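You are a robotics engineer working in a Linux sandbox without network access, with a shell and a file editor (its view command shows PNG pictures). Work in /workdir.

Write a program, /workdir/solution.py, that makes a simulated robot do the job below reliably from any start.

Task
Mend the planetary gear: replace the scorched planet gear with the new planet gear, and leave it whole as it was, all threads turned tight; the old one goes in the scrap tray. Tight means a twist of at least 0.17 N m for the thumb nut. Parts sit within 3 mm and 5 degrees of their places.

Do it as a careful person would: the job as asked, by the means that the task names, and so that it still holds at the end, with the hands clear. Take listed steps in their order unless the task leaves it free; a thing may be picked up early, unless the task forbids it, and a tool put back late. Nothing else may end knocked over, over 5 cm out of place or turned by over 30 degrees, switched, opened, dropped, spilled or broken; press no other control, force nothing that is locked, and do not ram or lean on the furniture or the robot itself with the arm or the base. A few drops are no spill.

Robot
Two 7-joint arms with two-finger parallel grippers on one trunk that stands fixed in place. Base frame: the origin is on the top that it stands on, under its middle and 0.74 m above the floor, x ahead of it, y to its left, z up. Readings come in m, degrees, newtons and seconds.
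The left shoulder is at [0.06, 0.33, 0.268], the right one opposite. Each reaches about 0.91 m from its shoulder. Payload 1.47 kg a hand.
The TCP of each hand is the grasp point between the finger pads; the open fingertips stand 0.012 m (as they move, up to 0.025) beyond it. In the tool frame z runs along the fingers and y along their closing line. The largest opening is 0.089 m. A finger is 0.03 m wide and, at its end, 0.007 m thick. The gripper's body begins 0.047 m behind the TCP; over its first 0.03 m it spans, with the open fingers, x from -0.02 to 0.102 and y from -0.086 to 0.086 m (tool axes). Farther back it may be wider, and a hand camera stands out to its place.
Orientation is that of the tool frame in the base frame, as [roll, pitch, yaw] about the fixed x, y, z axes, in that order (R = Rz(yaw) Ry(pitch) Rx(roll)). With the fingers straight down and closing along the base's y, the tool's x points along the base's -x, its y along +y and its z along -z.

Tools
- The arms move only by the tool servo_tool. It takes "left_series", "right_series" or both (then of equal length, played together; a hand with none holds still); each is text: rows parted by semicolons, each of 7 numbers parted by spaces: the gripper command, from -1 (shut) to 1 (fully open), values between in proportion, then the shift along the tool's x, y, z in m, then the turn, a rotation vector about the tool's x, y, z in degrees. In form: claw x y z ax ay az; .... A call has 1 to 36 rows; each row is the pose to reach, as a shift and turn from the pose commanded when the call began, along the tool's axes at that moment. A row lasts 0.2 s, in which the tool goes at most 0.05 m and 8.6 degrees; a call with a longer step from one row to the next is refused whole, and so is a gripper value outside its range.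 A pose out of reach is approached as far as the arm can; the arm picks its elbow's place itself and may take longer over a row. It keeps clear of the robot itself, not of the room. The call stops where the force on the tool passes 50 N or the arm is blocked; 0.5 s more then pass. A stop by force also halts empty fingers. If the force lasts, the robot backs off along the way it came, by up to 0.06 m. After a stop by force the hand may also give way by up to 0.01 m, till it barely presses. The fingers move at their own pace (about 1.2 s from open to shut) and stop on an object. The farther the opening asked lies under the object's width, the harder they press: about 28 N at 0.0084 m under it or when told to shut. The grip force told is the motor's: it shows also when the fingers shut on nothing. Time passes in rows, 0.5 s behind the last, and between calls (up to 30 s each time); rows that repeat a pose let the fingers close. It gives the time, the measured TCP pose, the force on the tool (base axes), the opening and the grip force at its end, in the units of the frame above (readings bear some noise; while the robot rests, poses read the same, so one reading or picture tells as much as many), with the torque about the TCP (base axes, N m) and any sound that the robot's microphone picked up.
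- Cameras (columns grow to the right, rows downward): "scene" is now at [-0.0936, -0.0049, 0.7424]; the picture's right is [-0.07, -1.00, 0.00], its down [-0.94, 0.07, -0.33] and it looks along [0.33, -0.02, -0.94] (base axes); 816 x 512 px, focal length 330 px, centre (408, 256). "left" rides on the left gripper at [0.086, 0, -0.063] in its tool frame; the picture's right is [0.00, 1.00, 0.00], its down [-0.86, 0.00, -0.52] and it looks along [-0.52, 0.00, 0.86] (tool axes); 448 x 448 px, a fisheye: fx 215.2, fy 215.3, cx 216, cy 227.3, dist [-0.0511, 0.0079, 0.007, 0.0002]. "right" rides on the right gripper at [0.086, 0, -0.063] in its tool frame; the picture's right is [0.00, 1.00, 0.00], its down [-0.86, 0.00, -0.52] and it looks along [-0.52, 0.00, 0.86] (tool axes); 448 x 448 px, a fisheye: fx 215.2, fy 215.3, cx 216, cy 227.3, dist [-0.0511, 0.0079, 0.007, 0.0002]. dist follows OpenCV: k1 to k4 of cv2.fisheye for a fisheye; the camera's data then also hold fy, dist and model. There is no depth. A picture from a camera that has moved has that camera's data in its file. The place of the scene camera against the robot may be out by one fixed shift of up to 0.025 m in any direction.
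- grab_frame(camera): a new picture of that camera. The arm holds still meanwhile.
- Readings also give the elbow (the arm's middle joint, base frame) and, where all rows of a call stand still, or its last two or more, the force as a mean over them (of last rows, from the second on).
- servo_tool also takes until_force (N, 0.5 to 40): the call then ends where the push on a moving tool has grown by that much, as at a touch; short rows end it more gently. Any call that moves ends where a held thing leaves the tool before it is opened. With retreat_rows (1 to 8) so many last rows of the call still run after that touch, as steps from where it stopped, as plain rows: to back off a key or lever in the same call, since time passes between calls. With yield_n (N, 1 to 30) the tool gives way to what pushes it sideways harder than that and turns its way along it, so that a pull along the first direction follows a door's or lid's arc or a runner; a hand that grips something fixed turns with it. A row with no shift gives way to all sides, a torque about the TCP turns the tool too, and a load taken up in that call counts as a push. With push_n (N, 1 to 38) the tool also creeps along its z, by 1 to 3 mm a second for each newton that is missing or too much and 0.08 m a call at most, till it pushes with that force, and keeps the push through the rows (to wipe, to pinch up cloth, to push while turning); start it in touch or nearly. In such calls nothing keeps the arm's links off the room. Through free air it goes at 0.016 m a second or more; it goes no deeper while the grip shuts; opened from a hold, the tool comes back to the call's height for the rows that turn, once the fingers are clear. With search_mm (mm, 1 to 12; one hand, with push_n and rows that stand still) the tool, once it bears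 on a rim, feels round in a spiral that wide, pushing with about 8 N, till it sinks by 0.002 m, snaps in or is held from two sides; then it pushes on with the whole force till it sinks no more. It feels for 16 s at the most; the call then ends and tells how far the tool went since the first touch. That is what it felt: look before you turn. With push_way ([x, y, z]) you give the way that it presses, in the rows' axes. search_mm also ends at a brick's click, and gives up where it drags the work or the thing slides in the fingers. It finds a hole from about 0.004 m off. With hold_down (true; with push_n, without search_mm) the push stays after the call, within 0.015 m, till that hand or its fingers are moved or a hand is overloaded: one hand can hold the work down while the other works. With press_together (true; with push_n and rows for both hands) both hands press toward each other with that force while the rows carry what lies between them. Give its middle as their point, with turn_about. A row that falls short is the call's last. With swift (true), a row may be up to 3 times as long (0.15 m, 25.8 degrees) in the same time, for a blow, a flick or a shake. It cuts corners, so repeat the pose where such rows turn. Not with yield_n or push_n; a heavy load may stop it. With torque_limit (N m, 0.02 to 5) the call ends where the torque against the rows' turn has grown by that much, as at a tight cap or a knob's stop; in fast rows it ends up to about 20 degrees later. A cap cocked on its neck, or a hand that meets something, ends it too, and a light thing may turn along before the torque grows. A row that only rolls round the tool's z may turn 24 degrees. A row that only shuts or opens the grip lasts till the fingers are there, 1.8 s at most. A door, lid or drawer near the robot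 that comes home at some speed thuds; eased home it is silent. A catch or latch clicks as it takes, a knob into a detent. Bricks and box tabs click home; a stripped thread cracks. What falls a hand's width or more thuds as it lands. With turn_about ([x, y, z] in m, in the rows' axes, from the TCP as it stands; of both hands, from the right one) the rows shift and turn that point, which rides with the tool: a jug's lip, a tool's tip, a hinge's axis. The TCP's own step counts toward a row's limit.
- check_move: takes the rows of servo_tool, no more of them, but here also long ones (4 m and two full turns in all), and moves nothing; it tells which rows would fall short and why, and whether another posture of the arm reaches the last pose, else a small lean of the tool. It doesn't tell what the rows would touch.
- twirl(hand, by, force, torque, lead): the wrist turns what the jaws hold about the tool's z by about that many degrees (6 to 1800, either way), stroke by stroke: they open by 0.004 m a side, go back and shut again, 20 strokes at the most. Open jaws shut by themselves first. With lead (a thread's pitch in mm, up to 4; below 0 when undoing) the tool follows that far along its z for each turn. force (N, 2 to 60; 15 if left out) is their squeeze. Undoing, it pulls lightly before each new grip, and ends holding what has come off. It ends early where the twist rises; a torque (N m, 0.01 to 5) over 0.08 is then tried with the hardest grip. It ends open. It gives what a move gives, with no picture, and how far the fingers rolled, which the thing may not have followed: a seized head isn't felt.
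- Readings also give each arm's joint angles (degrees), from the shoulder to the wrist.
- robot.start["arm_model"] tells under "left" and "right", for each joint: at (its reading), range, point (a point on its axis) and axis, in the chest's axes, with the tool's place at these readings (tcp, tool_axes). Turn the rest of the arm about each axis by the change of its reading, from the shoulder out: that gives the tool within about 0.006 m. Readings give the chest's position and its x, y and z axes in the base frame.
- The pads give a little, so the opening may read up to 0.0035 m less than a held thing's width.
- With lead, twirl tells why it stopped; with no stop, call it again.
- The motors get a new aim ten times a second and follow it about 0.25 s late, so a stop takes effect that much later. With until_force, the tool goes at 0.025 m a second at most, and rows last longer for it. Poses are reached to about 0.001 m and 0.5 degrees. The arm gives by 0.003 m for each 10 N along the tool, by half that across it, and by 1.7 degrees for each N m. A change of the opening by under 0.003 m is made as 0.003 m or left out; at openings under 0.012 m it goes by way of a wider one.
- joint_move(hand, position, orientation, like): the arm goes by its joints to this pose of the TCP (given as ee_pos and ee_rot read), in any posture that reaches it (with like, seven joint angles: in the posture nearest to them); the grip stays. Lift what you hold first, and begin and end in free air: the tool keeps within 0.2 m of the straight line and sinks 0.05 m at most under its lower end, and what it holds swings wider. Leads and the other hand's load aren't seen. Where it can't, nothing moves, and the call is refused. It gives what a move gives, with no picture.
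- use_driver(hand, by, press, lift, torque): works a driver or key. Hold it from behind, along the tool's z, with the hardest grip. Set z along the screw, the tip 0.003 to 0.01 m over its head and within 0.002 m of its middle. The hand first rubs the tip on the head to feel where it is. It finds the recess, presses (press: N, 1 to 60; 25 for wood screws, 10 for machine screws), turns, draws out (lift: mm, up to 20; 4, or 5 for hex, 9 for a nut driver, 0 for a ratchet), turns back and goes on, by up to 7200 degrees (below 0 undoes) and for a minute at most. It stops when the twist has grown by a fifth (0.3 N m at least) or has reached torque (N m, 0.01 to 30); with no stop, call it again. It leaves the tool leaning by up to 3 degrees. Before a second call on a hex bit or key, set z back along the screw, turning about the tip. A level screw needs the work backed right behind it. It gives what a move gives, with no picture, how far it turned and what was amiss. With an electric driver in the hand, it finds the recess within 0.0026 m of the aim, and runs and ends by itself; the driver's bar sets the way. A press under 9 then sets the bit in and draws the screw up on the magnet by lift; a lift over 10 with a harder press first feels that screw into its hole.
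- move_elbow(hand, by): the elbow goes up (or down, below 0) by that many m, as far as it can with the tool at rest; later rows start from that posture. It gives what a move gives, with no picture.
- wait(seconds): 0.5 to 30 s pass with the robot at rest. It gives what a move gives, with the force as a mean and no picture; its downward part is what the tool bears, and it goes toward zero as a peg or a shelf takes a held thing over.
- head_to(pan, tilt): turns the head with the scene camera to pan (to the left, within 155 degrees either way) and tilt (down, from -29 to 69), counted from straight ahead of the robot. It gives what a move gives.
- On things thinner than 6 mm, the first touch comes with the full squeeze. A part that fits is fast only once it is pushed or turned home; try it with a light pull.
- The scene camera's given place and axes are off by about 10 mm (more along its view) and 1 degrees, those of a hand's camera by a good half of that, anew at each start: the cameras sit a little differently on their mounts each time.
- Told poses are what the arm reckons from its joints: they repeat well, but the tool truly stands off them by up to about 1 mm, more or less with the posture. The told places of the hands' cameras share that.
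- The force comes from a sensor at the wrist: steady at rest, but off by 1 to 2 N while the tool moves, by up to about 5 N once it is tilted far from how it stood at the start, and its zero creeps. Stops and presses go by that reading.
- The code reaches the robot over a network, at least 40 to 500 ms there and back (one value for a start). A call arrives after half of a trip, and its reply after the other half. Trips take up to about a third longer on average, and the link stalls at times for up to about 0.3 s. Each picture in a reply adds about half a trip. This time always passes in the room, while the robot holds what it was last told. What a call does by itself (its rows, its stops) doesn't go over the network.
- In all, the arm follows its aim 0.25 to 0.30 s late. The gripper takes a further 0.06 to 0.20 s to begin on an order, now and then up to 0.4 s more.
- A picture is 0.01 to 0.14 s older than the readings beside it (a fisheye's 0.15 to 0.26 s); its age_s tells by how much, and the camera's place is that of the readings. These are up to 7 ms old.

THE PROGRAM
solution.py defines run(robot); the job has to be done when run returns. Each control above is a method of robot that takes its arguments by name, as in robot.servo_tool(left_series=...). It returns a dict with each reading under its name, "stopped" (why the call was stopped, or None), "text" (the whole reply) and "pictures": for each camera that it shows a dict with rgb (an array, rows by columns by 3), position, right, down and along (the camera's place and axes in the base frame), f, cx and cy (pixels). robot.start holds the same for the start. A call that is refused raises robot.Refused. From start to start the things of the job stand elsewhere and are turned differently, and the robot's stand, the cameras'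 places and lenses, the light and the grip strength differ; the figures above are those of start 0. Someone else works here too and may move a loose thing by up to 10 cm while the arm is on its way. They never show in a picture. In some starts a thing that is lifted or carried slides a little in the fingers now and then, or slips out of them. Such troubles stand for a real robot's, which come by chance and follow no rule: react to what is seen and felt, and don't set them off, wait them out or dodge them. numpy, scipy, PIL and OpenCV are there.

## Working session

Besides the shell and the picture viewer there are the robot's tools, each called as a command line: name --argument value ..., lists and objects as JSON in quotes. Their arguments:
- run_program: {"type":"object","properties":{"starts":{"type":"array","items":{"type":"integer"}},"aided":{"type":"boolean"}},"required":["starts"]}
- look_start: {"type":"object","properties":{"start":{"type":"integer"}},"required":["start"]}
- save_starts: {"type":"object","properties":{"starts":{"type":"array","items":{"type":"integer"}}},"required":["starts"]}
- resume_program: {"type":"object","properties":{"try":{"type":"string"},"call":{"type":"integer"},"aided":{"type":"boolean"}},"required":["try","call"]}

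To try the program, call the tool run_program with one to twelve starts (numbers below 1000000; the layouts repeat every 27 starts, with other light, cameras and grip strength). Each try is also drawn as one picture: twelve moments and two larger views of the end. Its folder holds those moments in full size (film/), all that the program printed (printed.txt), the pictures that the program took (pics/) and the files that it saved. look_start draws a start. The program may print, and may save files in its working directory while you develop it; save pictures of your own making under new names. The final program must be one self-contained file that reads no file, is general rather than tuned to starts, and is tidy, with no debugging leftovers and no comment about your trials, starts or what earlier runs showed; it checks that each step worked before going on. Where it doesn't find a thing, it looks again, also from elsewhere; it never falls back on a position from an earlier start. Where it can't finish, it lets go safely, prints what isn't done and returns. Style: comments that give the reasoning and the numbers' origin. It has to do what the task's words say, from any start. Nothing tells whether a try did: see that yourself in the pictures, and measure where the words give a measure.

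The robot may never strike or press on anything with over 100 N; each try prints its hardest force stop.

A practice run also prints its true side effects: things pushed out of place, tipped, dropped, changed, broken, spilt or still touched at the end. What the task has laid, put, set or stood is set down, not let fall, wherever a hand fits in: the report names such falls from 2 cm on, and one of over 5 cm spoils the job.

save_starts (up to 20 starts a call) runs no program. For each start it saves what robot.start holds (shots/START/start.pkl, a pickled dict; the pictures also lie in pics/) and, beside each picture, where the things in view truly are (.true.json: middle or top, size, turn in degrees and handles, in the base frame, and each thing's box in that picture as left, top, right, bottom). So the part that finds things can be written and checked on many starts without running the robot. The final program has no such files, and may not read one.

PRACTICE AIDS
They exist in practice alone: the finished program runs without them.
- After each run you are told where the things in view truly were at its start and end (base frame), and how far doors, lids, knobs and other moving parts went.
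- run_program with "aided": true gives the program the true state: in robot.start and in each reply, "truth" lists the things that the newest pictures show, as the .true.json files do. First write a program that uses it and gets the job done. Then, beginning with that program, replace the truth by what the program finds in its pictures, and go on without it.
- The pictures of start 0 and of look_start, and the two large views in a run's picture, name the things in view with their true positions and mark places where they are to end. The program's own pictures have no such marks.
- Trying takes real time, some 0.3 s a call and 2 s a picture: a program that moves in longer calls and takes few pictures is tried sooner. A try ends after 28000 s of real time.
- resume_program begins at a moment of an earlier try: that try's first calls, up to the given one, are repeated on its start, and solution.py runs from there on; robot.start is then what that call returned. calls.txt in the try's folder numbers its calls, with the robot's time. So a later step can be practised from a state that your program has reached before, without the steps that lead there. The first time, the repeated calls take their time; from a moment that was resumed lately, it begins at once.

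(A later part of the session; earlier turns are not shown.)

```bash
cd /workdir && sed -n 1,430p src/d_job.py
```

```text
# ---------------------------------------------------------------------------------- the job

@dataclass
class Part:
    kind: Kind
    stud: float = None        # azimuth of its stud; None for the parts on the sun's shaft
    place: np.ndarray = None  # where it was last known to be loose; None while it is in the gear
    turn: float = 0.0         # azimuth of a tooth or arm; for the wheel, its turn since it came off
    twist: float = 0.0        # in N m, to which a nut has been tightened
    astray: bool = False      # it is somewhere about `place`, and may lie anyhow
    balks: list = field(default_factory=list)  # the tool's angles at which it could not be had


@dataclass
class Hold:
    """How a part sits in the fingers."""
    part: Part
    hang: float          # its foot below the TCP
    offset: np.ndarray   # its middle from the TCP, in the axes of a tool at yaw 0
    turn: float          # its turn against the tool's yaw
    pitch: float = 0.0   # of the tool, for setting it down

    def tool_pose(self, xy, foot, yaw):
        return pose(xy - turned(self.offset, yaw), foot + self.hang, yaw, self.pitch)

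    def points(self):
        """Points all over the part's top and underside, in the tool's frame."""
        kind = self.part.kind
        disc = [self.offset + radius * unit(angle) for radius in np.linspace(0, kind.radius, 5)
                for angle in range(0, 360, 15)]
        points = [(*xy, z - self.hang) for xy in disc for z in (0, kind.height)]
        return np.array(points) @ tool_axes(pose((0, 0), 0, 0, self.pitch))


def best_grip(part, middle, axes, piece, yaw, pitch):
    """Cost, tool pose and hold for taking a part that lies anyhow by one of its round pieces, or None.

    The fingers close level and across the part's axis, so that the hand rights it by changing its
    pitch, as far as the bench allows; what tilt is left takes another round.
    """
    kind, axis, (radius, bottom, top) = part.kind, axes[:, 2], piece
    skew = abs(axis[:2] @ unit(yaw + 90))
    if skew > 0.2:
        return None
    upright = wrap(pitch + azimuth([axis[2], axis[:2] @ unit(yaw)]))
    tool = tool_axes(pose((0, 0), 0, yaw, pitch))
    ends = {end: tool_axes(pose((0, 0), 0, 0, end)) for end in np.clip(upright, END_PITCHES, PITCHES[-1])}
    # In the tool's axes, from the piece's middle: the part's middle, its body, and the piece's axis.
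    centre = (kind.height - bottom - top) / 2 * axis @ tool
    body = centre + np.linspace(solid(kind), np.roll(solid(kind), 9, 1), 5).reshape(-1, 3) @ axes.T @ tool
    spine = np.linspace(-0.5, 0.5, 9)[:, None] * (top - bottom) * axis @ tool
    hand, ways = hand_points(2 * radius), []
    for x, z, end in itertools.product((0, -0.008, 0.008), (0.015, 0.018, 0.021, 0.023, 0.026), ends):
        spot = np.array([x, 0, z])
        at = np.r_[middle - tool @ (spot + centre), yaw, pitch, 0]
        # The pads must bear on 6 mm of the piece, and nothing wider may come between the fingers.
        reach = FINGERTIP - 0.004 * abs(math.sin(math.radians(upright)))
        held = (top - bottom) * np.mean((abs(x + spine[:, 0]) < 0.012) & (z + spine[:, 2] < reach))
        wider = ((abs(body[:, 1]) > radius + 0.004) & (abs(x + body[:, 0]) < 0.016)
                 & (z + body[:, 2] < FINGERTIP + 0.001))
        if held > 0.006 and not wider.any() and at[2] + (hand @ tool[2]).min() > 0.002:
            hang = -((spot + body) @ ends[end][2]).min()
            drop = max(-(hand @ ends[end][2]).min() - hang, 0)
            # In m of crowding: 10 degrees of tilt left count as 2 mm, and so does a drop of 3 mm at the end.
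            cost = (2e-4 * abs(upright - end) + 0.7 * drop + 0.4 * max(0.011 - held, 0) + 0.1 * abs(x)
                    + 3e-5 * (abs(pitch) + abs(end)) + 0.005 * skew + 1e-5 * abs(yaw)
                    + 0.01 * sum(length(wrap(at[3:] - balk)) < 20 for balk in part.balks))
            offset = (ends[end] @ (spot + centre))[:2] * [1, 0]
            ways.append((cost, at, Hold(part, hang + drop, offset, part.turn - yaw, end)))
    return min(ways, key=lambda way: way[0], default=None)


# Beyond these pitches the hand's body would reach lower than its fingers.
PITCHES = (-25, -12, 0, 12, 25, 38, 50, 60)
# Setting down, a part that hangs low leaves room for more. An upturned planet needs that,
# as it falls back onto its hub unless it is turned by over 80 degrees at one go.
END_PITCHES = (-25, -42)
# How much wider than a fallen part the fingers open: its place is known to 3 mm.
CLEARANCE = 0.011
# Where to try next when a part bears on a rim: rings of 0.7 and 1.4 mm round the aim.
PROBES = [np.zeros(2)] * 2 + [0.0007 * ring * unit(60 * k / ring) for ring in (1, 2) for k in range(6 * ring)]
# Degrees of one stroke on a nut: six rows of pure roll.
STROKE = 143
# At each step. Righting a nut that lies on its head alone takes five.
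ATTEMPTS = 20


class Job:
    def __init__(self, robot):
        self.robot = robot
        self.arms = [Arm(robot, 'left'), Arm(robot, 'right')]
        self.arm = self.bench = self.hold = self.tray = None
        self.wheel, self.carrier, self.old, self.new = Part(WHEEL), Part(CARRIER), Part(OLD), Part(NEW)
        self.nuts = [Part(NUT) for _ in range(3)]
        self.parts = [self.wheel, *self.nuts, self.carrier, self.old, self.new]

    # ------------------------------------------------------------ getting to know the bench

    def survey(self):
        """Find the gear and what belongs to it; failing that, from another side and with the other hand."""
        for attempt, (pan, tilt) in enumerate(((0, 69), (0, 50), (40, 60), (-40, 60))):
            try:
                for arm in self.arms:
                    arm.stand_by()
                self.robot.head_to(pan=pan, tilt=tilt)
                self.robot.wait(seconds=0.5)
                return self.take_stock(View(self.robot.grab_frame(camera='scene')['pictures']['scene']), attempt % 2)
            except Trouble as trouble:
                note('MISHAP survey', repr(trouble))
                mishap = trouble
        raise mishap

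    def take_stock(self, scene, swap_arms):
        """Place things roughly by the scene camera, then finely by a hand's."""
        # The patch searched is all that both arms can reach in front of the robot.
        ring = find_ring(scene, np.array([0.25, 0]), 0.4)
        if ring is None:
            raise Trouble('the planetary gear is not to be seen')
        centre = ring[0]
        scene.learn_mat(centre)
        spares, tray = find_shapes(scene, NEW, centre, 0.45), find_tray(scene, centre, 0.45)
        # An arm can't work close to its own base, so the one across from the spare gear begins.
        far_side = spares[0] if spares else tray[0] if tray else centre
        self.bring_in(self.arms[int(far_side[1] > centre[1]) ^ swap_arms], centre)
        views = self.calibrate(centre)

        # The scene camera is out by up to 0.035 m; the ring shows by how much.
        shift = centre - self.arm.centre
        self.bench = Bench(self.arm.centre, views)
        self.bench.add(scene, shift)
        for nut, stud in zip(self.nuts, find_studs(views, self.arm.centre)):
            nut.stud = stud
        self.old.stud = self.new.stud = self.carrier.turn = self.nuts[0].stud
        # What the scene camera has missed is searched for later, beginning over the gear.
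        self.tray = tray[0] - shift if tray else self.arm.centre
        self.new.place = spares[0] - shift if spares else self.arm.centre

    def bring_in(self, arm, centre):
        """Put an arm to work over the gear, at a height from which its camera takes in the mat round it."""
        if self.arm not in (None, arm):
            self.arm.stand_by()
        self.arm = arm
        arm.lift_clear()
        arm.swing(pose(centre + [0.05, 0], 0.36, 0))
        arm.go(pose(centre, 0.22, 0), opening=WIDE)

    def calibrate(self, centre):
        """Calibrate the hand camera on the ring gear; returns the views taken."""
        arm = self.arm
        views = [arm.look()]
        ring = find_ring(views[0], centre, 0.09)
        if ring is None:
            raise Trouble('the hand camera does not see the ring gear')
        # Rolls show where the tool's axis lies, shifts give the scale and the camera's own roll.
        for shift, z, yaw in (((0, 0), 0.135, 0), ((0, -0.04), 0.135, -65), ((0.04, 0), 0.135, -65),
                              ((0, 0.04), 0.135, -65), ((0, 0.04), 0.135, 0), ((0, 0.04), 0.135, 65),
                              ((0.04, 0), 0.135, 65), ((0, -0.04), 0.135, 65), ((0, -0.04), 0.135, 0),
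                              ((0, 0), 0.112, 0)):
            path = line(arm.aim, pose(ring[0] + shift, z, yaw))
            if arm.can(path):
                arm.follow(path)
                views.append(arm.look())
        arm.rise(TRAVEL)
        arm.mount, arm.centre = fit_mount([view.picture for view in views], ring[0])
        for view in views:
            view.place, view.axes = view.mounted(arm.mount)
        views[0].learn_mat(arm.centre)
        arm.mat = views[0].mat
        for view in views:
            view.mat = arm.mat
        return views

    def seat(self, part):
        return self.arm.centre + (0 if part.stud is None else STUD_RADIUS * unit(part.stud))

    def others(self, part):
        """Kind and middle of each other part whose place is known, the two sound planets included."""
        known = [(NEW, np.r_[self.seat(nut), NEW.seat + NEW.height / 2]) for nut in self.nuts[1:]]
        for other in self.parts:
            if other is not part and not other.astray:
                xy, foot = (self.seat(other), other.kind.seat) if other.place is None else (other.place, 0)
                known.append((other.kind, np.r_[xy, foot + other.kind.height / 2]))
        return known

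    def heights(self, part):
        """The bench's heights, with the shaft, the studs and all parts but this one."""
        posts = [(self.arm.centre, 0.008, SHAFT_TOP)] + [(self.seat(nut), 0.006, STUD_TOP) for nut in self.nuts]
        posts += [(middle[:2], radius + 0.001, middle[2] - kind.height / 2 + top)
                  for kind, middle in self.others(part) for radius, _, top in kind.stack]
        if self.carrier.place is None:
            posts += [(self.arm.centre + out * unit(nut.stud), ARM_HALF + 0.002, CARRIER.seat + CARRIER.waist)
                      for nut in self.nuts for out in (0.025, 0.035, STUD_RADIUS)]
        elif part is not self.carrier:
            posts.append((self.carrier.place, CARRIER.radius, CARRIER.waist))
        return self.bench.heights(posts)

    def room(self, part):
        """How far each place on the bench is from anything but this part."""
        return ndimage.distance_transform_edt(self.heights(part) == 0) * Bench.STEP

    # ------------------------------------------------------------ getting about

    def floor(self, poses):
        """The TCP's least heights on its way. A load goes as low as it safely can, 6 mm over the
        ring and all that is higher, so that it has not far to fall if it slips."""
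        if self.hold is None:
            # A fallen carrier may stand on edge.
            return np.full(len(poses), TRAVEL + 0.035 * self.carrier.astray)
        points = np.r_[hand_points(self.arm.read('finger_gap')), self.hold.points()]
        heights = ndimage.maximum_filter(self.heights(self.hold.part).clip(RING_TOP), 5)
        return np.minimum(poses[:, 2] + self.bench.clashes(poses, points, heights) + 0.006, TRAVEL + 0.02)

    def approach(self, poses, opening=SHUT):
        """Go over the first of these poses that is in reach, and return that pose."""
        for at in poses:
            path = self.arm.route(at, opening, self.floor, 0.04 if self.hold is None else 0.015)
            if path is not None:
                self.arm.follow(path, opening)
                return at
        raise OutOfReach('the arm does not get there')

    def crowding(self, poses, part, opening):
        """For each pose, how far the open hand may reach into things round the part, with 5 mm to spare.

        What comes within 4 and 12 mm of it sideways counts too, but less.
        """
        heights, points = self.heights(part), hand_points(opening)
        return sum(weight * (self.bench.clashes(poses, points, ndimage.maximum_filter(heights, size)) + 0.005).clip(0)
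                   for size, weight in ((1, 0.7), (3, 0.2), (7, 0.1)))

    def ranked(self, poses, part, limit=np.inf):
        """The roomiest poses first, and among equals those with the least yaw."""
        crowding = self.crowding(poses, part, part.kind.opening)
        return [poses[k] for k in np.argsort(crowding + [abs(at[3]) * 1e-5 for at in poses]) if crowding[k] < limit]

    @staticmethod
    def like_yaws(turn, period):
        """The yaws within 120 degrees that differ from turn by whole periods, the least first."""
        return sorted((yaw for yaw in wrap(turn + np.arange(0, 360, period)) if abs(yaw) < 121), key=abs)

    # ------------------------------------------------------------ finding and taking

    def sight(self, view, part, within):
        """The part's middle and turn in this view. Other nuts and the plate's bolts are passed over."""
        others = [p.place for p in self.parts if p is not part and p.kind is part.kind and p.place is not None]
        found = [(centre, turn) for centre, turn in find_loose(view, part.kind, part.place, within)
                 if all(length(centre - other) > 0.01 for other in others)
                 and self.bench.lookup(self.bench.off_plate, centre) > 0.004]
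        return found[0] if found else None

    def search(self, find):
        """Look all round from above until find(view) gives something."""
        for z, shift in ((0.2, 0.05), (0.16, 0.11), (0.3, 0.05)):
            for yaw in (0, 45, 85, -45, -85):
                try:
                    self.approach([pose(self.arm.centre + shift * unit(yaw), z, yaw)], WIDE)
                except OutOfReach:
                    continue
                if found := find(self.arm.look()):
                    return found
        return None

    def stand_over(self, part):
        """Bring the open hand 0.04 m over a loose part and measure it there; returns the grip pose."""
        arm, kind, over = self.arm, part.kind, None
        for _ in range(8):
            if over is None:
                self.bench.mark(part.place, kind.radius + 0.003, True)
                poses = [pose(part.place, kind.hang, yaw) for yaw in arm.yaws(part.place)]
                # The wheel is best taken from the side from which the wrist can put it back turned as it was.
                handy = [at for at in self.ranked(poses, part, 0.004)
                         if kind is WHEEL and abs(wrap(at[3] - part.turn)) < 80]
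                over = self.approach(handy + self.ranked(poses, part), WIDE)
            view = arm.look()
            self.bench.renew(view, arm.aim[:2])
            found = self.sight(view, part, 0.13)
            if found is None:
                found, over = self.search(lambda view: self.sight(view, part, 0.35)), None
                if found is None:
                    raise Astray(f'the {kind.name} is not to be seen')
            if length(found[0] - part.place) > 0.012:
                note('moved', kind.name, part.place, found[0])
                self.bench.mark(part.place, kind.radius, True)
                over = None
            part.place = found[0]
            if kind is not WHEEL:
                # A picture tells the turn only up to a whole arm, or six teeth.
                part.turn += wrap(found[1] - part.turn, 120)
            if over is not None:
                over = pose(part.place, kind.hang, over[3])
                if arm.aim[2] < over[2] + 0.045:
                    return over
                arm.go(pose(over, arm.aim[2], over[3]), opening=kind.opening + 0.02)
                arm.lower(over[2] + 0.04)
        raise Trouble(f'the {kind.name} does not stay in its place')

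    def close_on(self, kind, width=None, slack=0.003):
        """Shut the fingers; returns the tool's pose."""
        at = self.arm.pose()
        if abs(self.arm.fingers(SHUT) - (width or kind.width)) > slack:
            raise Trouble(f'the fingers did not close on the {kind.name}')
        return at

    def inspect(self, part, hang):
        """A view, and in it the middle of the part in the hand, from the TCP; None if its top is elsewhere."""
        view, at = self.arm.look(), self.arm.pose()
        top = find_top(view, part.kind, at[:2], at[2] - hang)
        return view, None if top is None else turned(top - at[:2], -at[3])

    def pick_up(self, part):
        """Take a part that stands on the mat."""
        arm, kind = self.arm, part.kind
        over = self.stand_over(part)
        arm.go(pose(over, arm.aim[2], over[3]), opening=kind.opening)
        arm.lower(over[2])
        at = self.close_on(kind)
        # The fingers centre the part along their closing line.
        expected = turned(part.place - at[:2], -at[3]) * [1, 0]
        seen = self.inspect(part, at[2])[1]
        note('picked', kind.name, 'expected', expected, 'seen', seen)
        self.hold = Hold(part, at[2], expected if seen is None else seen, part.turn - at[3])
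        self.bench.mark(part.place, kind.radius + 0.006, True)
        arm.rise(at[2] + 0.01, 0.005)

    def take_off(self, part):
        """Lift a part off its stud or shaft; after a slip it may be perched higher than its seat."""
        arm, kind, seat = self.arm, part.kind, self.seat(part)
        z = kind.seat + kind.hang
        if kind is NUT:
            yaws = [-STROKE / 2]
        elif kind in (OLD, NEW):
            # The fingers close along the ring, where there is room for them.
            yaws = self.like_yaws(part.stud, 180)
        else:
            yaws = self.like_yaws(part.turn, 120) if kind is CARRIER else [0]
        at = self.approach([pose(seat, z, yaw) for yaw in yaws], kind.opening)
        if kind is NUT and not arm.can([at, *roll(at, STROKE)]):
            raise OutOfReach('the wrist has no room to turn the nut')
        arm.settle(at + UP * 0.02)
        if (landed := arm.touch(z, 4, 0.005)) > z + 0.002:
            arm.rise(landed + 0.003)
        at = self.close_on(kind)
        hang = min(at[2] - kind.seat, kind.hang + 0.001)
        seen = self.inspect(part, hang)[1]
        note('gripped', kind.name, 'expected', turned(seat - at[:2], -at[3]), 'seen', seen, 'above', at[2] - z)
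        if kind is NUT:
            self.unscrew()
        part.place, part.astray = seat, False
        self.hold = Hold(part, hang, np.zeros(2) if seen is None else seen, part.turn - at[3])
        self.pull_free(hang + 0.006 + (SHAFT_TOP if part.stud is None else STUD_TOP))

    def pull_free(self, z):
        """Lift the part, or leave it where it is if it resists. Only the wheel's push fit takes a firm pull."""
        part = self.hold.part
        if self.arm.touch(z, 32 if part.kind is WHEEL else 10, 0.004) < z - 0.003:
            self.hold, part.astray = None, True
            raise Trouble(f'the {part.kind.name} sticks')

    def unscrew(self):
        """Turn the nut off, which takes some 16 strokes. After each, a pull of 3 mm tells if it is free."""
        arm = self.arm
        start, rows = arm.aim.copy(), []
        for stroke in range(24):
            begin = start + UP * LEAD * stroke * STROKE / 360
            end = begin + TURN * STROKE
            rows += [(SHUT, at) for at in [begin, *roll(begin, STROKE), end + UP * 0.003, end + UP * 0.003]]
            if stopped := arm.play(rows):
                raise Trouble(stopped)
            if arm.read('ft_force')[2] > -2.5 and not arm.holds_fast():
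                note('unscrewed', stroke)
                return
            end = end + UP * LEAD * STROKE / 360
            rows = [(SHUT, end)] + [(NUT.opening, at) for at in [end, *roll(end, -STROKE)]]
        raise Trouble('a thumb nut does not come off')

    def stand_on_mat(self, part):
        """See that a part stands upright on the mat, wherever it is now."""
        if part.astray:
            self.retrieve(part)
        elif part.place is None:
            self.take_off(part)
        if self.hold is not None:
            self.park()

    # ------------------------------------------------------------ getting back what has gone astray

    def look_round(self, near):
        """Views of a place from three sides; close to the robot's body, from further off."""
        arm, views = self.arm, []
        for yaw in (-80, 0, 80):
            with contextlib.suppress(OutOfReach):
                self.approach([pose(near + share * (arm.centre + [0.05, 0] - near), 0.135, yaw * swing)
                               for share in (0, 0.25, 0.5) for swing in (1, 0.6)], WIDE)
                views.append(arm.look())
                self.bench.renew(views[-1], near)
        for view in views:
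            self.bench.add(view)
        return views

    def lie_in(self, views, part, near):
        """The part's middle and axes as these views show them, or None."""
        kind, bench, seat = part.kind, self.bench, self.seat(part)
        if kind is NUT and sum(find_top(view, NUT, seat, NUT.seat + 0.005) is not None for view in views) > 1:
            return np.r_[seat, NUT.seat + NUT.height / 2], np.eye(3)
        # Things of a like colour say neither yes nor no, nor does what may hide a small nut.
        spin = Rotation.from_euler('z', self.carrier.turn, degrees=True).as_matrix()
        alike = [1.1 * solid(other) @ spin.T + middle for other, middle in self.others(part)
                 if kind in (other, NUT) or {other, kind} == {NEW, CARRIER}]
        alike += {NUT: [[drum(bench.corners, 0.002, 0, PLATE_TOP)]],
                  WHEEL: [[drum([self.tray], length(TRAY_HALF), 0, TRAY_RIM)]]}.get(kind, [])
        for view, piece in itertools.product(views, itertools.chain(*alike)):
            view.hide(piece)
        barred = (bench.heights() > 0.05) | (kind is NUT) & (bench.off_plate < 0.005)
        return find_lying(views, kind, near, lambda places: bench.lookup(barred, places)) if len(views) > 1 else None

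    def locate(self, part):
        """Find a part however it lies: first where it was last, then all over the mat."""
        last, tiles = part.place, grid(self.arm.centre, 0.3, 0.15).reshape(-1, 2)
        on_mat = self.bench.lookup(ndimage.uniform_filter(1. * self.bench.free, 37), tiles) > 0.15
        tiles = tiles[on_mat | (length(tiles - self.arm.centre) < 0.01)]
        for near in [last, *sorted(tiles, key=lambda tile: length(tile - last))]:
            lie = self.lie_in(self.look_round(near), part, near)
            if lie and length(lie[0][:2] - near) > 0.04:
                lie = self.lie_in(self.look_round(lie[0][:2]), part, lie[0][:2])
            if lie:
                part.place = lie[0][:2]
                return lie
        raise Lost(f'the {part.kind.name} is nowhere to be seen')

    def grips(self, part, middle, axes):
```

```bash
cd /workdir && sed -n 431,860p src/d_job.py; cat src/z_dev.py
```

```text
        """Ways to take a part that lies anyhow, the best first, as (pose, hold, width)."""
        ways = []
        for piece in part.kind.stack:
            width = 2 * piece[0]
            some = [way for yaw in self.arm.yaws(middle, 11.25) for pitch in PITCHES
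                    if width > 0.02 and (way := best_grip(part, middle, axes, piece, yaw, pitch))]
            if some:
                crowding = self.crowding([at for _, at, _ in some], part, width + CLEARANCE)
                # Past the 5 mm to spare the hand would bump into something, which no righting makes up for.
                crowding += 3 * (crowding - 0.005).clip(0)
                ways += [(cost + more, at, hold, width) for (cost, at, hold), more in zip(some, crowding)]
        return [way[1:] for way in sorted(ways, key=lambda way: way[0])]

    def retrieve(self, part):
        """Get hold of a part that has gone astray or is hard to get at."""
        arm, kind = self.arm, part.kind
        middle, axes = self.locate(part)
        note('FALLEN', kind.name, middle, axes[:, 2])
        if length(middle[:2] - self.seat(part)) < 0.012 and middle[2] < kind.seat + kind.height / 2 + 0.006:
            if kind is CARRIER:
                part.turn = azimuth(axes[:, 0])
            return self.take_off(part)
        self.bench.mark(middle[:2], kind.radius + 0.004, True)
        for at, hold, width in self.grips(part, middle, axes):
            with contextlib.suppress(OutOfReach):
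                self.approach([at], width + CLEARANCE)
                break
        else:
            raise OutOfReach(f'the {kind.name} lies where the hand does not get at it')
        note('grip', at, hold.hang, hold.offset, hold.pitch, width)
        part.balks.append(at[3:])
        landed = arm.touch(at[2], 3, 0.005)
        if landed > at[2] + 0.006:
            raise Trouble('the hand met something on its way down')
        if arm.reply['stopped']:
            arm.rise(landed + 0.002)
        hold.hang += self.close_on(kind, width, 0.005)[2] - at[2]
        self.hold = hold
        self.pull_free(at[2] + 0.03)
        part.astray, part.balks = False, []

    # ------------------------------------------------------------ putting down

    def free_spots(self, part):
        """Spots on the mat with room for the part and the fingers, the handiest first."""
        xy, kind = self.bench.xy, part.kind
        spare = self.room(part) - max(kind.radius, kind.opening / 2 + 0.014)
        # An upright hand needs 0.2 m from the arms' bases and 0.12 m from the mast;
        # with 0.09 m more, the part is still in reach after someone has moved it.
        leeway = np.min([length(xy) - 0.12] + [length(xy - arm.base) - 0.2 for arm in self.arms], 0)
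        # What is put down aslant may topple, and wants more room.
        plenty = 0.022 + 0.0006 * abs(self.hold.pitch)
        cost = length(xy - self.seat(part)) - 3 * np.minimum(spare, plenty) - np.minimum(leeway, 0.09)
        cost[(spare < 0.006) | (leeway < 0) | (xy[..., 0] < 0.05)] = np.inf
        while np.isfinite(cost.min()):
            spot = xy.reshape(-1, 2)[cost.argmin()]
            cost[length(xy - spot) < 0.025] = np.inf
            yield spot

    def set_down(self, at):
        """Lower the part until it is borne, let go and draw back; returns the pose at which it was let go."""
        arm = self.arm
        # A part may have slid by 4 mm in the fingers, and a perched one sits up to 6 mm high in them.
        # One that is held aslant may have swung as well.
        arm.lower(at[2] + 0.008 + 0.0004 * abs(self.hold.pitch))
        arm.touch(at[2] - 0.012, 2, 0.002)
        end = arm.pose()
        note('set down', self.hold.part.kind.name, end[2] - at[2], bool(arm.reply['stopped']))
        arm.fingers(arm.read('finger_gap') + 0.016)
        self.hold = None
        arm.rise(end[2] + 0.04, 0.02)
        return end

    def park(self):
        """Stand the part in the hand on a free spot of the mat."""
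        hold, arm = self.hold, self.arm
        part, kind = hold.part, hold.part.kind
        for spot, _ in zip(self.free_spots(part), range(25)):
            poses = [hold.tool_pose(spot, 0, yaw) for yaw in arm.yaws(spot)]
            try:
                at = self.approach(self.ranked(poses, part, 0.004)[:6])
            except OutOfReach:
                continue
            view, now = arm.look(), arm.pose()
            view.hide(now[:3] + hold.points() * [1.3, 1.3, 1] @ tool_axes(now).T)
            self.bench.renew(view, spot)
            if self.bench.lookup(self.room(part), spot) > kind.radius + 0.004:
                break
        else:
            raise Trouble(f'there is no room to put the {kind.name} down')
        note('over spot', kind.name, spot, at[3], now[2] - at[2])
        # Should something unseen be in the way, the next try goes elsewhere.
        self.bench.mark(spot, 0.015, False)
        end = self.set_down(at)
        part.place, part.turn = end[:2] + turned(hold.offset, end[3]), end[3] + hold.turn
        # What a steeply pitched hand has put down may lie anyhow, and needs a look from all sides.
        found = self.sight(arm.look(), part, 0.03) if abs(hold.pitch) < 20 else None
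        note('parked', found, part.place, part.turn)
        if found is None:
            raise Astray(f'the {kind.name} is not seen to stand where it was put')
        part.place = found[0]

    def tray_poses(self, centre, turn):
        """Ways to hold the old planet on the tray's floor, upright if that can be reached.

        Close to an arm's base the hand must lean away from it; the planet then stands on its rim.
        """
        hold, poses, costs = self.hold, [], []
        base = min((arm.base for arm in self.arms), key=lambda base: length(centre - base))
        play = TRAY_HALF - 0.003 - 0.025 - 0.008  # less the wall, the planet and a margin
        away = turned(centre - base, -turn)
        for share in (0, 1):
            spot = centre + turned(share * play * np.clip(2 * away / length(away), -1, 1), turn)
            for tilt in (0, 12, 24, 34):
                for yaw in np.arange(-88, 89, 22):
                    at = pose(spot, 0, yaw, *(tilt * unit(azimuth(base - centre) - yaw)))
                    at[:3] -= tool_axes(at) @ [hold.offset[0], -hold.offset[1], hold.hang]
                    at[2] += TRAY_FLOOR + 0.025 * math.sin(math.radians(tilt))
                    poses.append(at)
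                    costs.append(tilt * 3e-4 + share * 2e-3 + abs(yaw) * 2e-5)
        costs = costs + np.maximum(self.crowding(poses, self.old, OLD.opening) - 0.007, 0)
        return [poses[k] for k in np.argsort(costs)]

    def in_tray(self):
        """Whether the old planet lies in the tray, seen from where the hand is."""
        view = self.arm.look()
        tray = find_tray(view, self.tray, 0.13)
        if tray is None:
            return False
        inside = grid((0, 0), TRAY_HALF[0], 0.002)
        brown = view.masks(tray[0] + turned(inside, tray[1]), TRAY_FLOOR + OLD.waist)['brown']
        area = (brown & (abs(inside) < TRAY_HALF - 0.003).all(-1)).sum() * 0.002 ** 2
        note('in tray', area / (math.pi * OLD.radius ** 2))
        return area > 0.7 * math.pi * OLD.radius ** 2

    def scrap(self, part):
        """Lay the old planet in the tray."""
        arm = self.arm
        if part.astray and self.in_tray():
            return
        if part.place is None:
            self.take_off(part)
        else:
            self.stand_on_mat(part)
            self.pick_up(part)
        tray, at = (self.tray, 0), None
        for _ in range(6):
            if at is None:
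                at = self.approach(self.tray_poses(*tray))
            view, now = arm.look(), arm.pose()
            view.hide(now[:3] + self.hold.points() * [1.3, 1.3, 1] @ tool_axes(now).T)
            found = find_tray(view, self.tray, 0.13)
            note('tray', tray, found, at, now[2] - at[2])
            if found is None:
                # The search goes high, so the planet waits on the mat meanwhile.
                self.park()
                found = self.search(lambda view: find_tray(view, self.tray, 0.4))
                if found is None:
                    raise Trouble('the scrap tray is not to be seen')
                self.pick_up(part)
            elif length(found[0] - tray[0]) < 0.005 and abs(wrap(found[1] - tray[1], 180)) < 9:
                break
            tray, self.tray, at = found, found[0], None
        else:
            raise Trouble('the scrap tray does not stay in its place')
        part.place = self.set_down(at)[:2]
        arm.rise(TRAVEL)
        if not self.in_tray():
            raise Astray('the scorched planet is not in the tray')

    # ------------------------------------------------------------ putting together

    def hover(self, yaws):
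        """Hold the part over its seat and see that it has not slid; returns the yaw and the view."""
        hold, kind = self.hold, self.hold.part.kind
        at = self.approach([hold.tool_pose(self.seat(hold.part), kind.seat, yaw) for yaw in yaws])
        view, seen = self.inspect(hold.part, hold.hang)
        note('hover', kind.name, hold.offset, seen, self.arm.pose()[2] - hold.hang)
        # From one camera a slide along the fingers looks like one across them, so the grip is made anew.
        if seen is None or length(seen - hold.offset) > 0.0009:
            raise Trouble(f'the {kind.name} has slid in the fingers')
        hold.offset = seen
        return at[3], view

    def probe(self, yaw, rim, inside, force):
        """Find the hole: set the part down, a little aside each time, until its foot passes below
        `inside`. It is lifted off the rim between tries, as dragging would tilt it in the fingers."""
        arm, hold = self.arm, self.hold
        for aside in PROBES:
            arm.settle(hold.tool_pose(self.seat(hold.part) + aside, rim + 0.003, yaw))
            foot = arm.touch(hold.hang + inside - 0.004, force, 0.002) - hold.hang
            note('probe', hold.part.kind.name, aside, 'foot', foot, 'F', arm.read('ft_force'))
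            if foot < inside:
                return
            arm.rise(hold.hang + rim + 0.004, 0.01)
        raise Trouble(f'the {hold.part.kind.name} does not find its place')

    def wiggle_home(self, swings):
        """Lower the part on its pin. Where teeth or studs bear it, rock it until it drops in."""
        arm, hold = self.arm, self.hold
        seat = hold.part.kind.seat
        for swing in (0, *swings):
            if swing:
                turns = swing * np.array([1, 2, 3, 2, 1, 0, -1, -2, -3, -2, -1, 0]) / 3
                arm.play([(SHUT, arm.aim + TURN * by) for by in turns], push_n=3)
            foot = arm.touch(hold.hang + seat - 0.003, 4) - hold.hang
            note('home', hold.part.kind.name, swing, foot - seat, 'F', arm.read('ft_force'))
            if foot < seat + 0.0015:
                return
        raise Trouble(f'the {hold.part.kind.name} does not go home')

    def hand_over(self):
        """From here on the gear holds the part: after a mishap it must be taken off like any other."""
        self.hold.part.place, self.hold = None, None

    def let_go(self, kind):
        self.arm.fingers(kind.opening)
        self.arm.rise(TRAVEL, 0.02)

    def check_top(self, part, within):
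        """Seen aslant, a part that sits too high seems shifted by over half as much."""
        top = find_top(self.arm.look(), part.kind, self.seat(part), part.kind.seat)
        note('fitted', part.kind.name, None if top is None else top - self.seat(part))
        if top is None or length(top - self.seat(part)) > within:
            raise Trouble(f'the {part.kind.name} does not sit in its place')

    def turn_in_hand(self, view):
        at, hold = self.arm.pose(), self.hold
        return find_turn(view, hold.part.kind, at[:2] + turned(hold.offset, at[3]), at[2] - hold.hang)

    def fit_planet(self, part):
        arm, tooth = self.arm, 360 / TEETH
        yaw, view = self.hover(self.like_yaws(part.stud, 180))
        mesh, turn, seen = meshing_turn(view, arm.centre, part.stud), yaw + self.hold.turn, self.turn_in_hand(view)
        note('planet turn', None if seen is None else wrap(seen - turn, tooth))
        # It may have turned as it was gripped, but between the fingers its teeth show only to 2 degrees.
        if seen is not None and abs(wrap(seen - turn, tooth)) > 2.5:
            turn = seen
        # The bronze bush, 0.038 high, is the tight place; the other gears' teeth come 8 mm lower.
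        self.probe(yaw + wrap(mesh - turn, tooth), 0.038, 0.033, 3)
        self.wiggle_home((5, 10, 10))
        self.hand_over()
        # Rocking drives the other gears as well, so the planet turns them back to where they stood.
        for _ in range(3):
            off = wrap(meshing_turn(arm.look(), arm.centre, part.stud) - mesh, tooth)
            note('train off', off)
            if abs(off) < 2:
                break
            arm.play([(SHUT, arm.aim - TURN * off)] * 2)
        self.let_go(NEW)

    def fit_carrier(self, part):
        arm, hold, stud = self.arm, self.hold, self.nuts[0].stud
        # Its arms are alike, but where the wrist easily allows it each goes back on its own stud.
        yaw, view = self.hover(sorted(self.like_yaws(stud - hold.turn, 120),
                                      key=lambda yaw: abs(yaw) > 100 or abs(wrap(yaw + hold.turn - stud)) > 60))
        turn = self.turn_in_hand(view)
        note('carrier turn', None if turn is None else wrap(stud - turn, 120))
        if turn is not None:
            yaw += wrap(stud - turn, 120)
        self.probe(yaw, SHAFT_TOP, SHAFT_TOP - 0.006, 3)
        arm.lower(hold.hang + STUD_TOP + 0.003)
        self.wiggle_home((2, 4, 7))
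        self.hand_over()
        self.let_go(CARRIER)
        # Turned far enough, it would have come down just as deep beside the studs.
        turn = find_turn(arm.look(), CARRIER, arm.centre, CARRIER.seat)
        note('fitted carrier', None if turn is None else wrap(stud - turn, 120))
        part.turn = stud if turn is None else turn
        if abs(wrap(part.turn - stud, 120)) > 4:
            raise Trouble('the carrier has missed the studs')

    def fit_wheel(self, part):
        """The wheel snaps onto the shaft at about 18 N; at 27 N the pads would slip down it."""
        arm, hang = self.arm, self.hold.hang
        yaw = self.hover([float(np.clip(wrap(-self.hold.turn), -limit, limit)) for limit in (120, 86, 0)])[0]
        self.probe(yaw, SHAFT_TOP, SHAFT_TOP - 0.003, 4)
        arm.touch(hang + WHEEL.seat - 0.003, 4)
        arm.play([(SHUT, arm.aim)] * 12, push_n=24)
        snapped = 'snap' in arm.reply['text']
        note('wheel', snapped, arm.pose()[2] - hang - WHEEL.seat, arm.read('ft_force'))
        arm.play([(SHUT, arm.aim + UP * GIVE * arm.read('ft_force')[2])] * 2)
        if not snapped and not arm.holds_fast():
            raise Trouble('the hand wheel does not snap on')
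        self.hand_over()
        part.turn = 0
        self.let_go(WHEEL)
        self.check_top(part, 0.003)

    def fit_nut(self, part):
        arm, hold = self.arm, self.hold
        self.hover([STROKE / 2])
        self.probe(STROKE / 2, STUD_TOP, STUD_TOP - 0.0017, 3)
        if not arm.can(roll(arm.aim, -STROKE)):
            raise OutOfReach('the wrist has no room to turn the nut')
        self.hand_over()
        # 1 mm too deep is a push of 3 N, which makes the thread catch.
        begin = arm.aim - UP * 0.001
        # The 5.7 mm of thread take 15 strokes; the last ones go slowly, to stop soon at the seat.
        for stroke in range(24):
            path = line(begin, begin - TURN * STROKE, turn=23.9 if stroke < 11 else 10)
            stopped = arm.play([(SHUT, at) for at in [begin, *path]], **({} if stroke < 11 else {'torque_limit': 0.16}))
            if stroke == 3 and not arm.holds_fast():
                self.hold, part.place = hold, self.seat(part)
                raise Trouble('the thread of a thumb nut does not catch')
            begin = pose(self.seat(part), max(begin[2] - LEAD * STROKE / 360, NUT.seat + hold.hang), STROKE / 2)
            self.wind_back(begin)
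            if stopped:
                note('screw', stroke)
                part.twist = self.tighten()
                if part.twist:
                    break
                self.wind_back(begin)
        else:
            raise Trouble('a thumb nut does not come tight')
        self.let_go(NUT)
        self.check_top(part, 0.0015)

    def wind_back(self, begin):
        """Let go of the nut, turn the wrist back and grip anew."""
        arm = self.arm
        back = [arm.aim, *roll(arm.aim, begin[3] - arm.aim[3]), begin]
        arm.play([(NUT.opening, at) for at in back] + [(SHUT, begin)])

    def tighten(self):
        """Turn on in steps of 4 degrees (0.04 N m each) until the twist is safely over 0.17 N m.

        A reading scatters by 0.02 N m and may be off by 0.03. Under a weak grip the pads ride over
        the nut's facets, so there it is the peak that counts. Returns that twist, or 0 short of it.
        """
        arm, twists, peak = self.arm, [0], 0
        for step in range(30):
            arm.play([(SHUT, arm.aim - TURN * 4)])
            twists.append(float(arm.read('torque')[2]))
            peak = max(peak, np.mean(twists[-2:]))
            if peak > (0.265 if step < 20 else 0.225):
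                note('tighten', ' '.join('%.2f' % t for t in twists))
                return peak
        note('tighten FAILED', ' '.join('%.2f' % t for t in twists))
        return 0.0

    def fit(self, part):
        """Put a part into the gear. It is always taken from the mat, where the grip can be measured."""
        self.stand_on_mat(part)
        self.pick_up(part)
        {NEW: self.fit_planet, CARRIER: self.fit_carrier, NUT: self.fit_nut, WHEEL: self.fit_wheel}[part.kind](part)

    # ------------------------------------------------------------ the whole

    def draw_back(self, part):
        """Open the fingers just enough to be free of the part, and go straight up."""
        arm = self.arm
        arm.fingers(min(max(part.kind.opening, arm.read('finger_gap') + 0.008), WIDE))
        arm.rise(max(arm.aim[2], TRAVEL), 0.02)
        # Yawing a pitched hand would wind the arm up into its joints' ends.
        arm.play([(arm.opening, at) for at in line(arm.aim, pose(arm.aim, *arm.aim[2:4]))])

    def persist(self, step, part):
        """Do a step. After a mishap get clear, and go at it again from wherever the part is by then."""
        mishap, change_arms = None, False
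        for _ in range(ATTEMPTS):
            try:
                if mishap and self.hold is None:
                    self.draw_back(part)
                elif mishap:
                    self.park()
                if change_arms:
                    self.bring_in(self.arms[self.arm is self.arms[0]], self.bench.centre)
                    change_arms = False
                elif self.arm.tangled():
                    self.bring_in(self.arm, self.bench.centre)
                if self.arm.centre is None:
                    self.calibrate(self.bench.centre)
                return step(part)
            except (Trouble, self.robot.Refused) as trouble:
                note('MISHAP', part.kind.name, repr(trouble))
                if isinstance(trouble, Astray):
                    if self.hold is not None or part.place is None:
                        part.place = self.arm.pose()[:2]
                    self.hold, part.astray = None, True
                elif mishap and self.hold is None and part.place is not None:
                    part.astray = True
                mishap, change_arms = trouble, change_arms or isinstance(trouble, OutOfReach)
        raise mishap

    def work(self):
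        """Returns what is left undone."""
        steps = [(f'take off the {part.kind.name}', self.stand_on_mat, part)
                 for part in (self.wheel, *self.nuts, self.carrier)]
        steps += [('scrap the scorched planet', self.scrap, self.old)]
        steps += [(f'fit the {part.kind.name}', self.fit, part)
                  for part in (self.new, self.carrier, *self.nuts, self.wheel)]
        try:
            self.survey()
            while steps:
                self.persist(*steps[0][1:])
                steps.pop(0)
        except Exception as trouble:  # whatever it is, the hand must still let go safely
            note('GIVE UP', repr(trouble), traceback.format_exc()[-150:])
            print('Giving up:', trouble)
        return [text for text, _, _ in steps]

    def leave(self):
        """Put down what may still be in the hand, and take the arm away."""
        arm = self.arm
        with contextlib.suppress(Trouble, self.robot.Refused):
            if self.hold is not None:
                for _ in range(4):
                    arm.touch(arm.aim[2] - 0.04, 3)
                    if arm.reply['stopped']:
                        break
        with contextlib.suppress(Trouble, self.robot.Refused):
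            arm.fingers(min(arm.read('finger_gap') + 0.012, WIDE))
            arm.rise(max(arm.aim[2], TRAVEL), 0.02)
            arm.stand_by()


def run(robot):
    job = Job(robot)
    undone = job.work()
    if job.arm is not None:
        job.leave()
    if undone:
        print('Not done:', ', '.join(undone))
    else:
        print('The planetary gear is mended. Thumb nuts:', ', '.join(f'{nut.twist:.2f} N m' for nut in job.nuts))


# ======== development recorder (not part of the final program)
import pickle, traceback
_LOG = open('log.txt', 'w', buffering=1)
_STATE = {'t': 0, 'n': 0, 'pic': 0}


def _fmt(v):
    if isinstance(v, np.ndarray):
        return '[' + ' '.join('%.4f' % x if abs(x) < 0.5 else '%.1f' % x for x in v.ravel()) + ']'
    if isinstance(v, (np.floating, float)):
        return '%.4f' % v
    if isinstance(v, (tuple, list)):
        return '(' + ', '.join(_fmt(x) for x in v) + ')'
    return str(v)[:160]


def note(*a):
    print('%4.0fs c%d p%d' % (_STATE['t'], _STATE['n'], _STATE['pic']), *map(_fmt, a), file=_LOG)


class _Recorder:
    def __init__(self, robot):
        self._robot, self.start, self.Refused = robot, robot.start, robot.Refused
        self._file = open('record.pkl', 'wb')
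        pickle.dump(('start', {}, dict(robot.start)), self._file)

    def __getattr__(self, name):
        def call(**kw):
            _STATE['n'] += 1
            try:
                r = getattr(self._robot, name)(**kw)
            except self._robot.Refused as e:
                note('REFUSED', name, str(e))
                pickle.dump((name, kw, str(e)), self._file)
                raise
            _STATE['t'] = r.get('t', _STATE['t'])
            _STATE['pic'] += name == 'grab_frame'
            pickle.dump((name, kw, dict(r)), self._file)
            self._file.flush()
            st = r.get('stopped')
            if st and 'until_force' not in kw:
                note('STOPPED', name, st)
            sound = [l for l in r['text'].split('\n') if 'sound' in l.lower() or 'hear' in l.lower()]
            if sound:
                note('SOUND', sound)
            return r
        return call


_run = run


def run(robot):
    try:
        _run(_Recorder(robot))
        note('END')
    except Exception as e:
        note('CRASH', repr(e))
        traceback.print_exc(file=_LOG)
        print('CRASH', repr(e)[:200])
```

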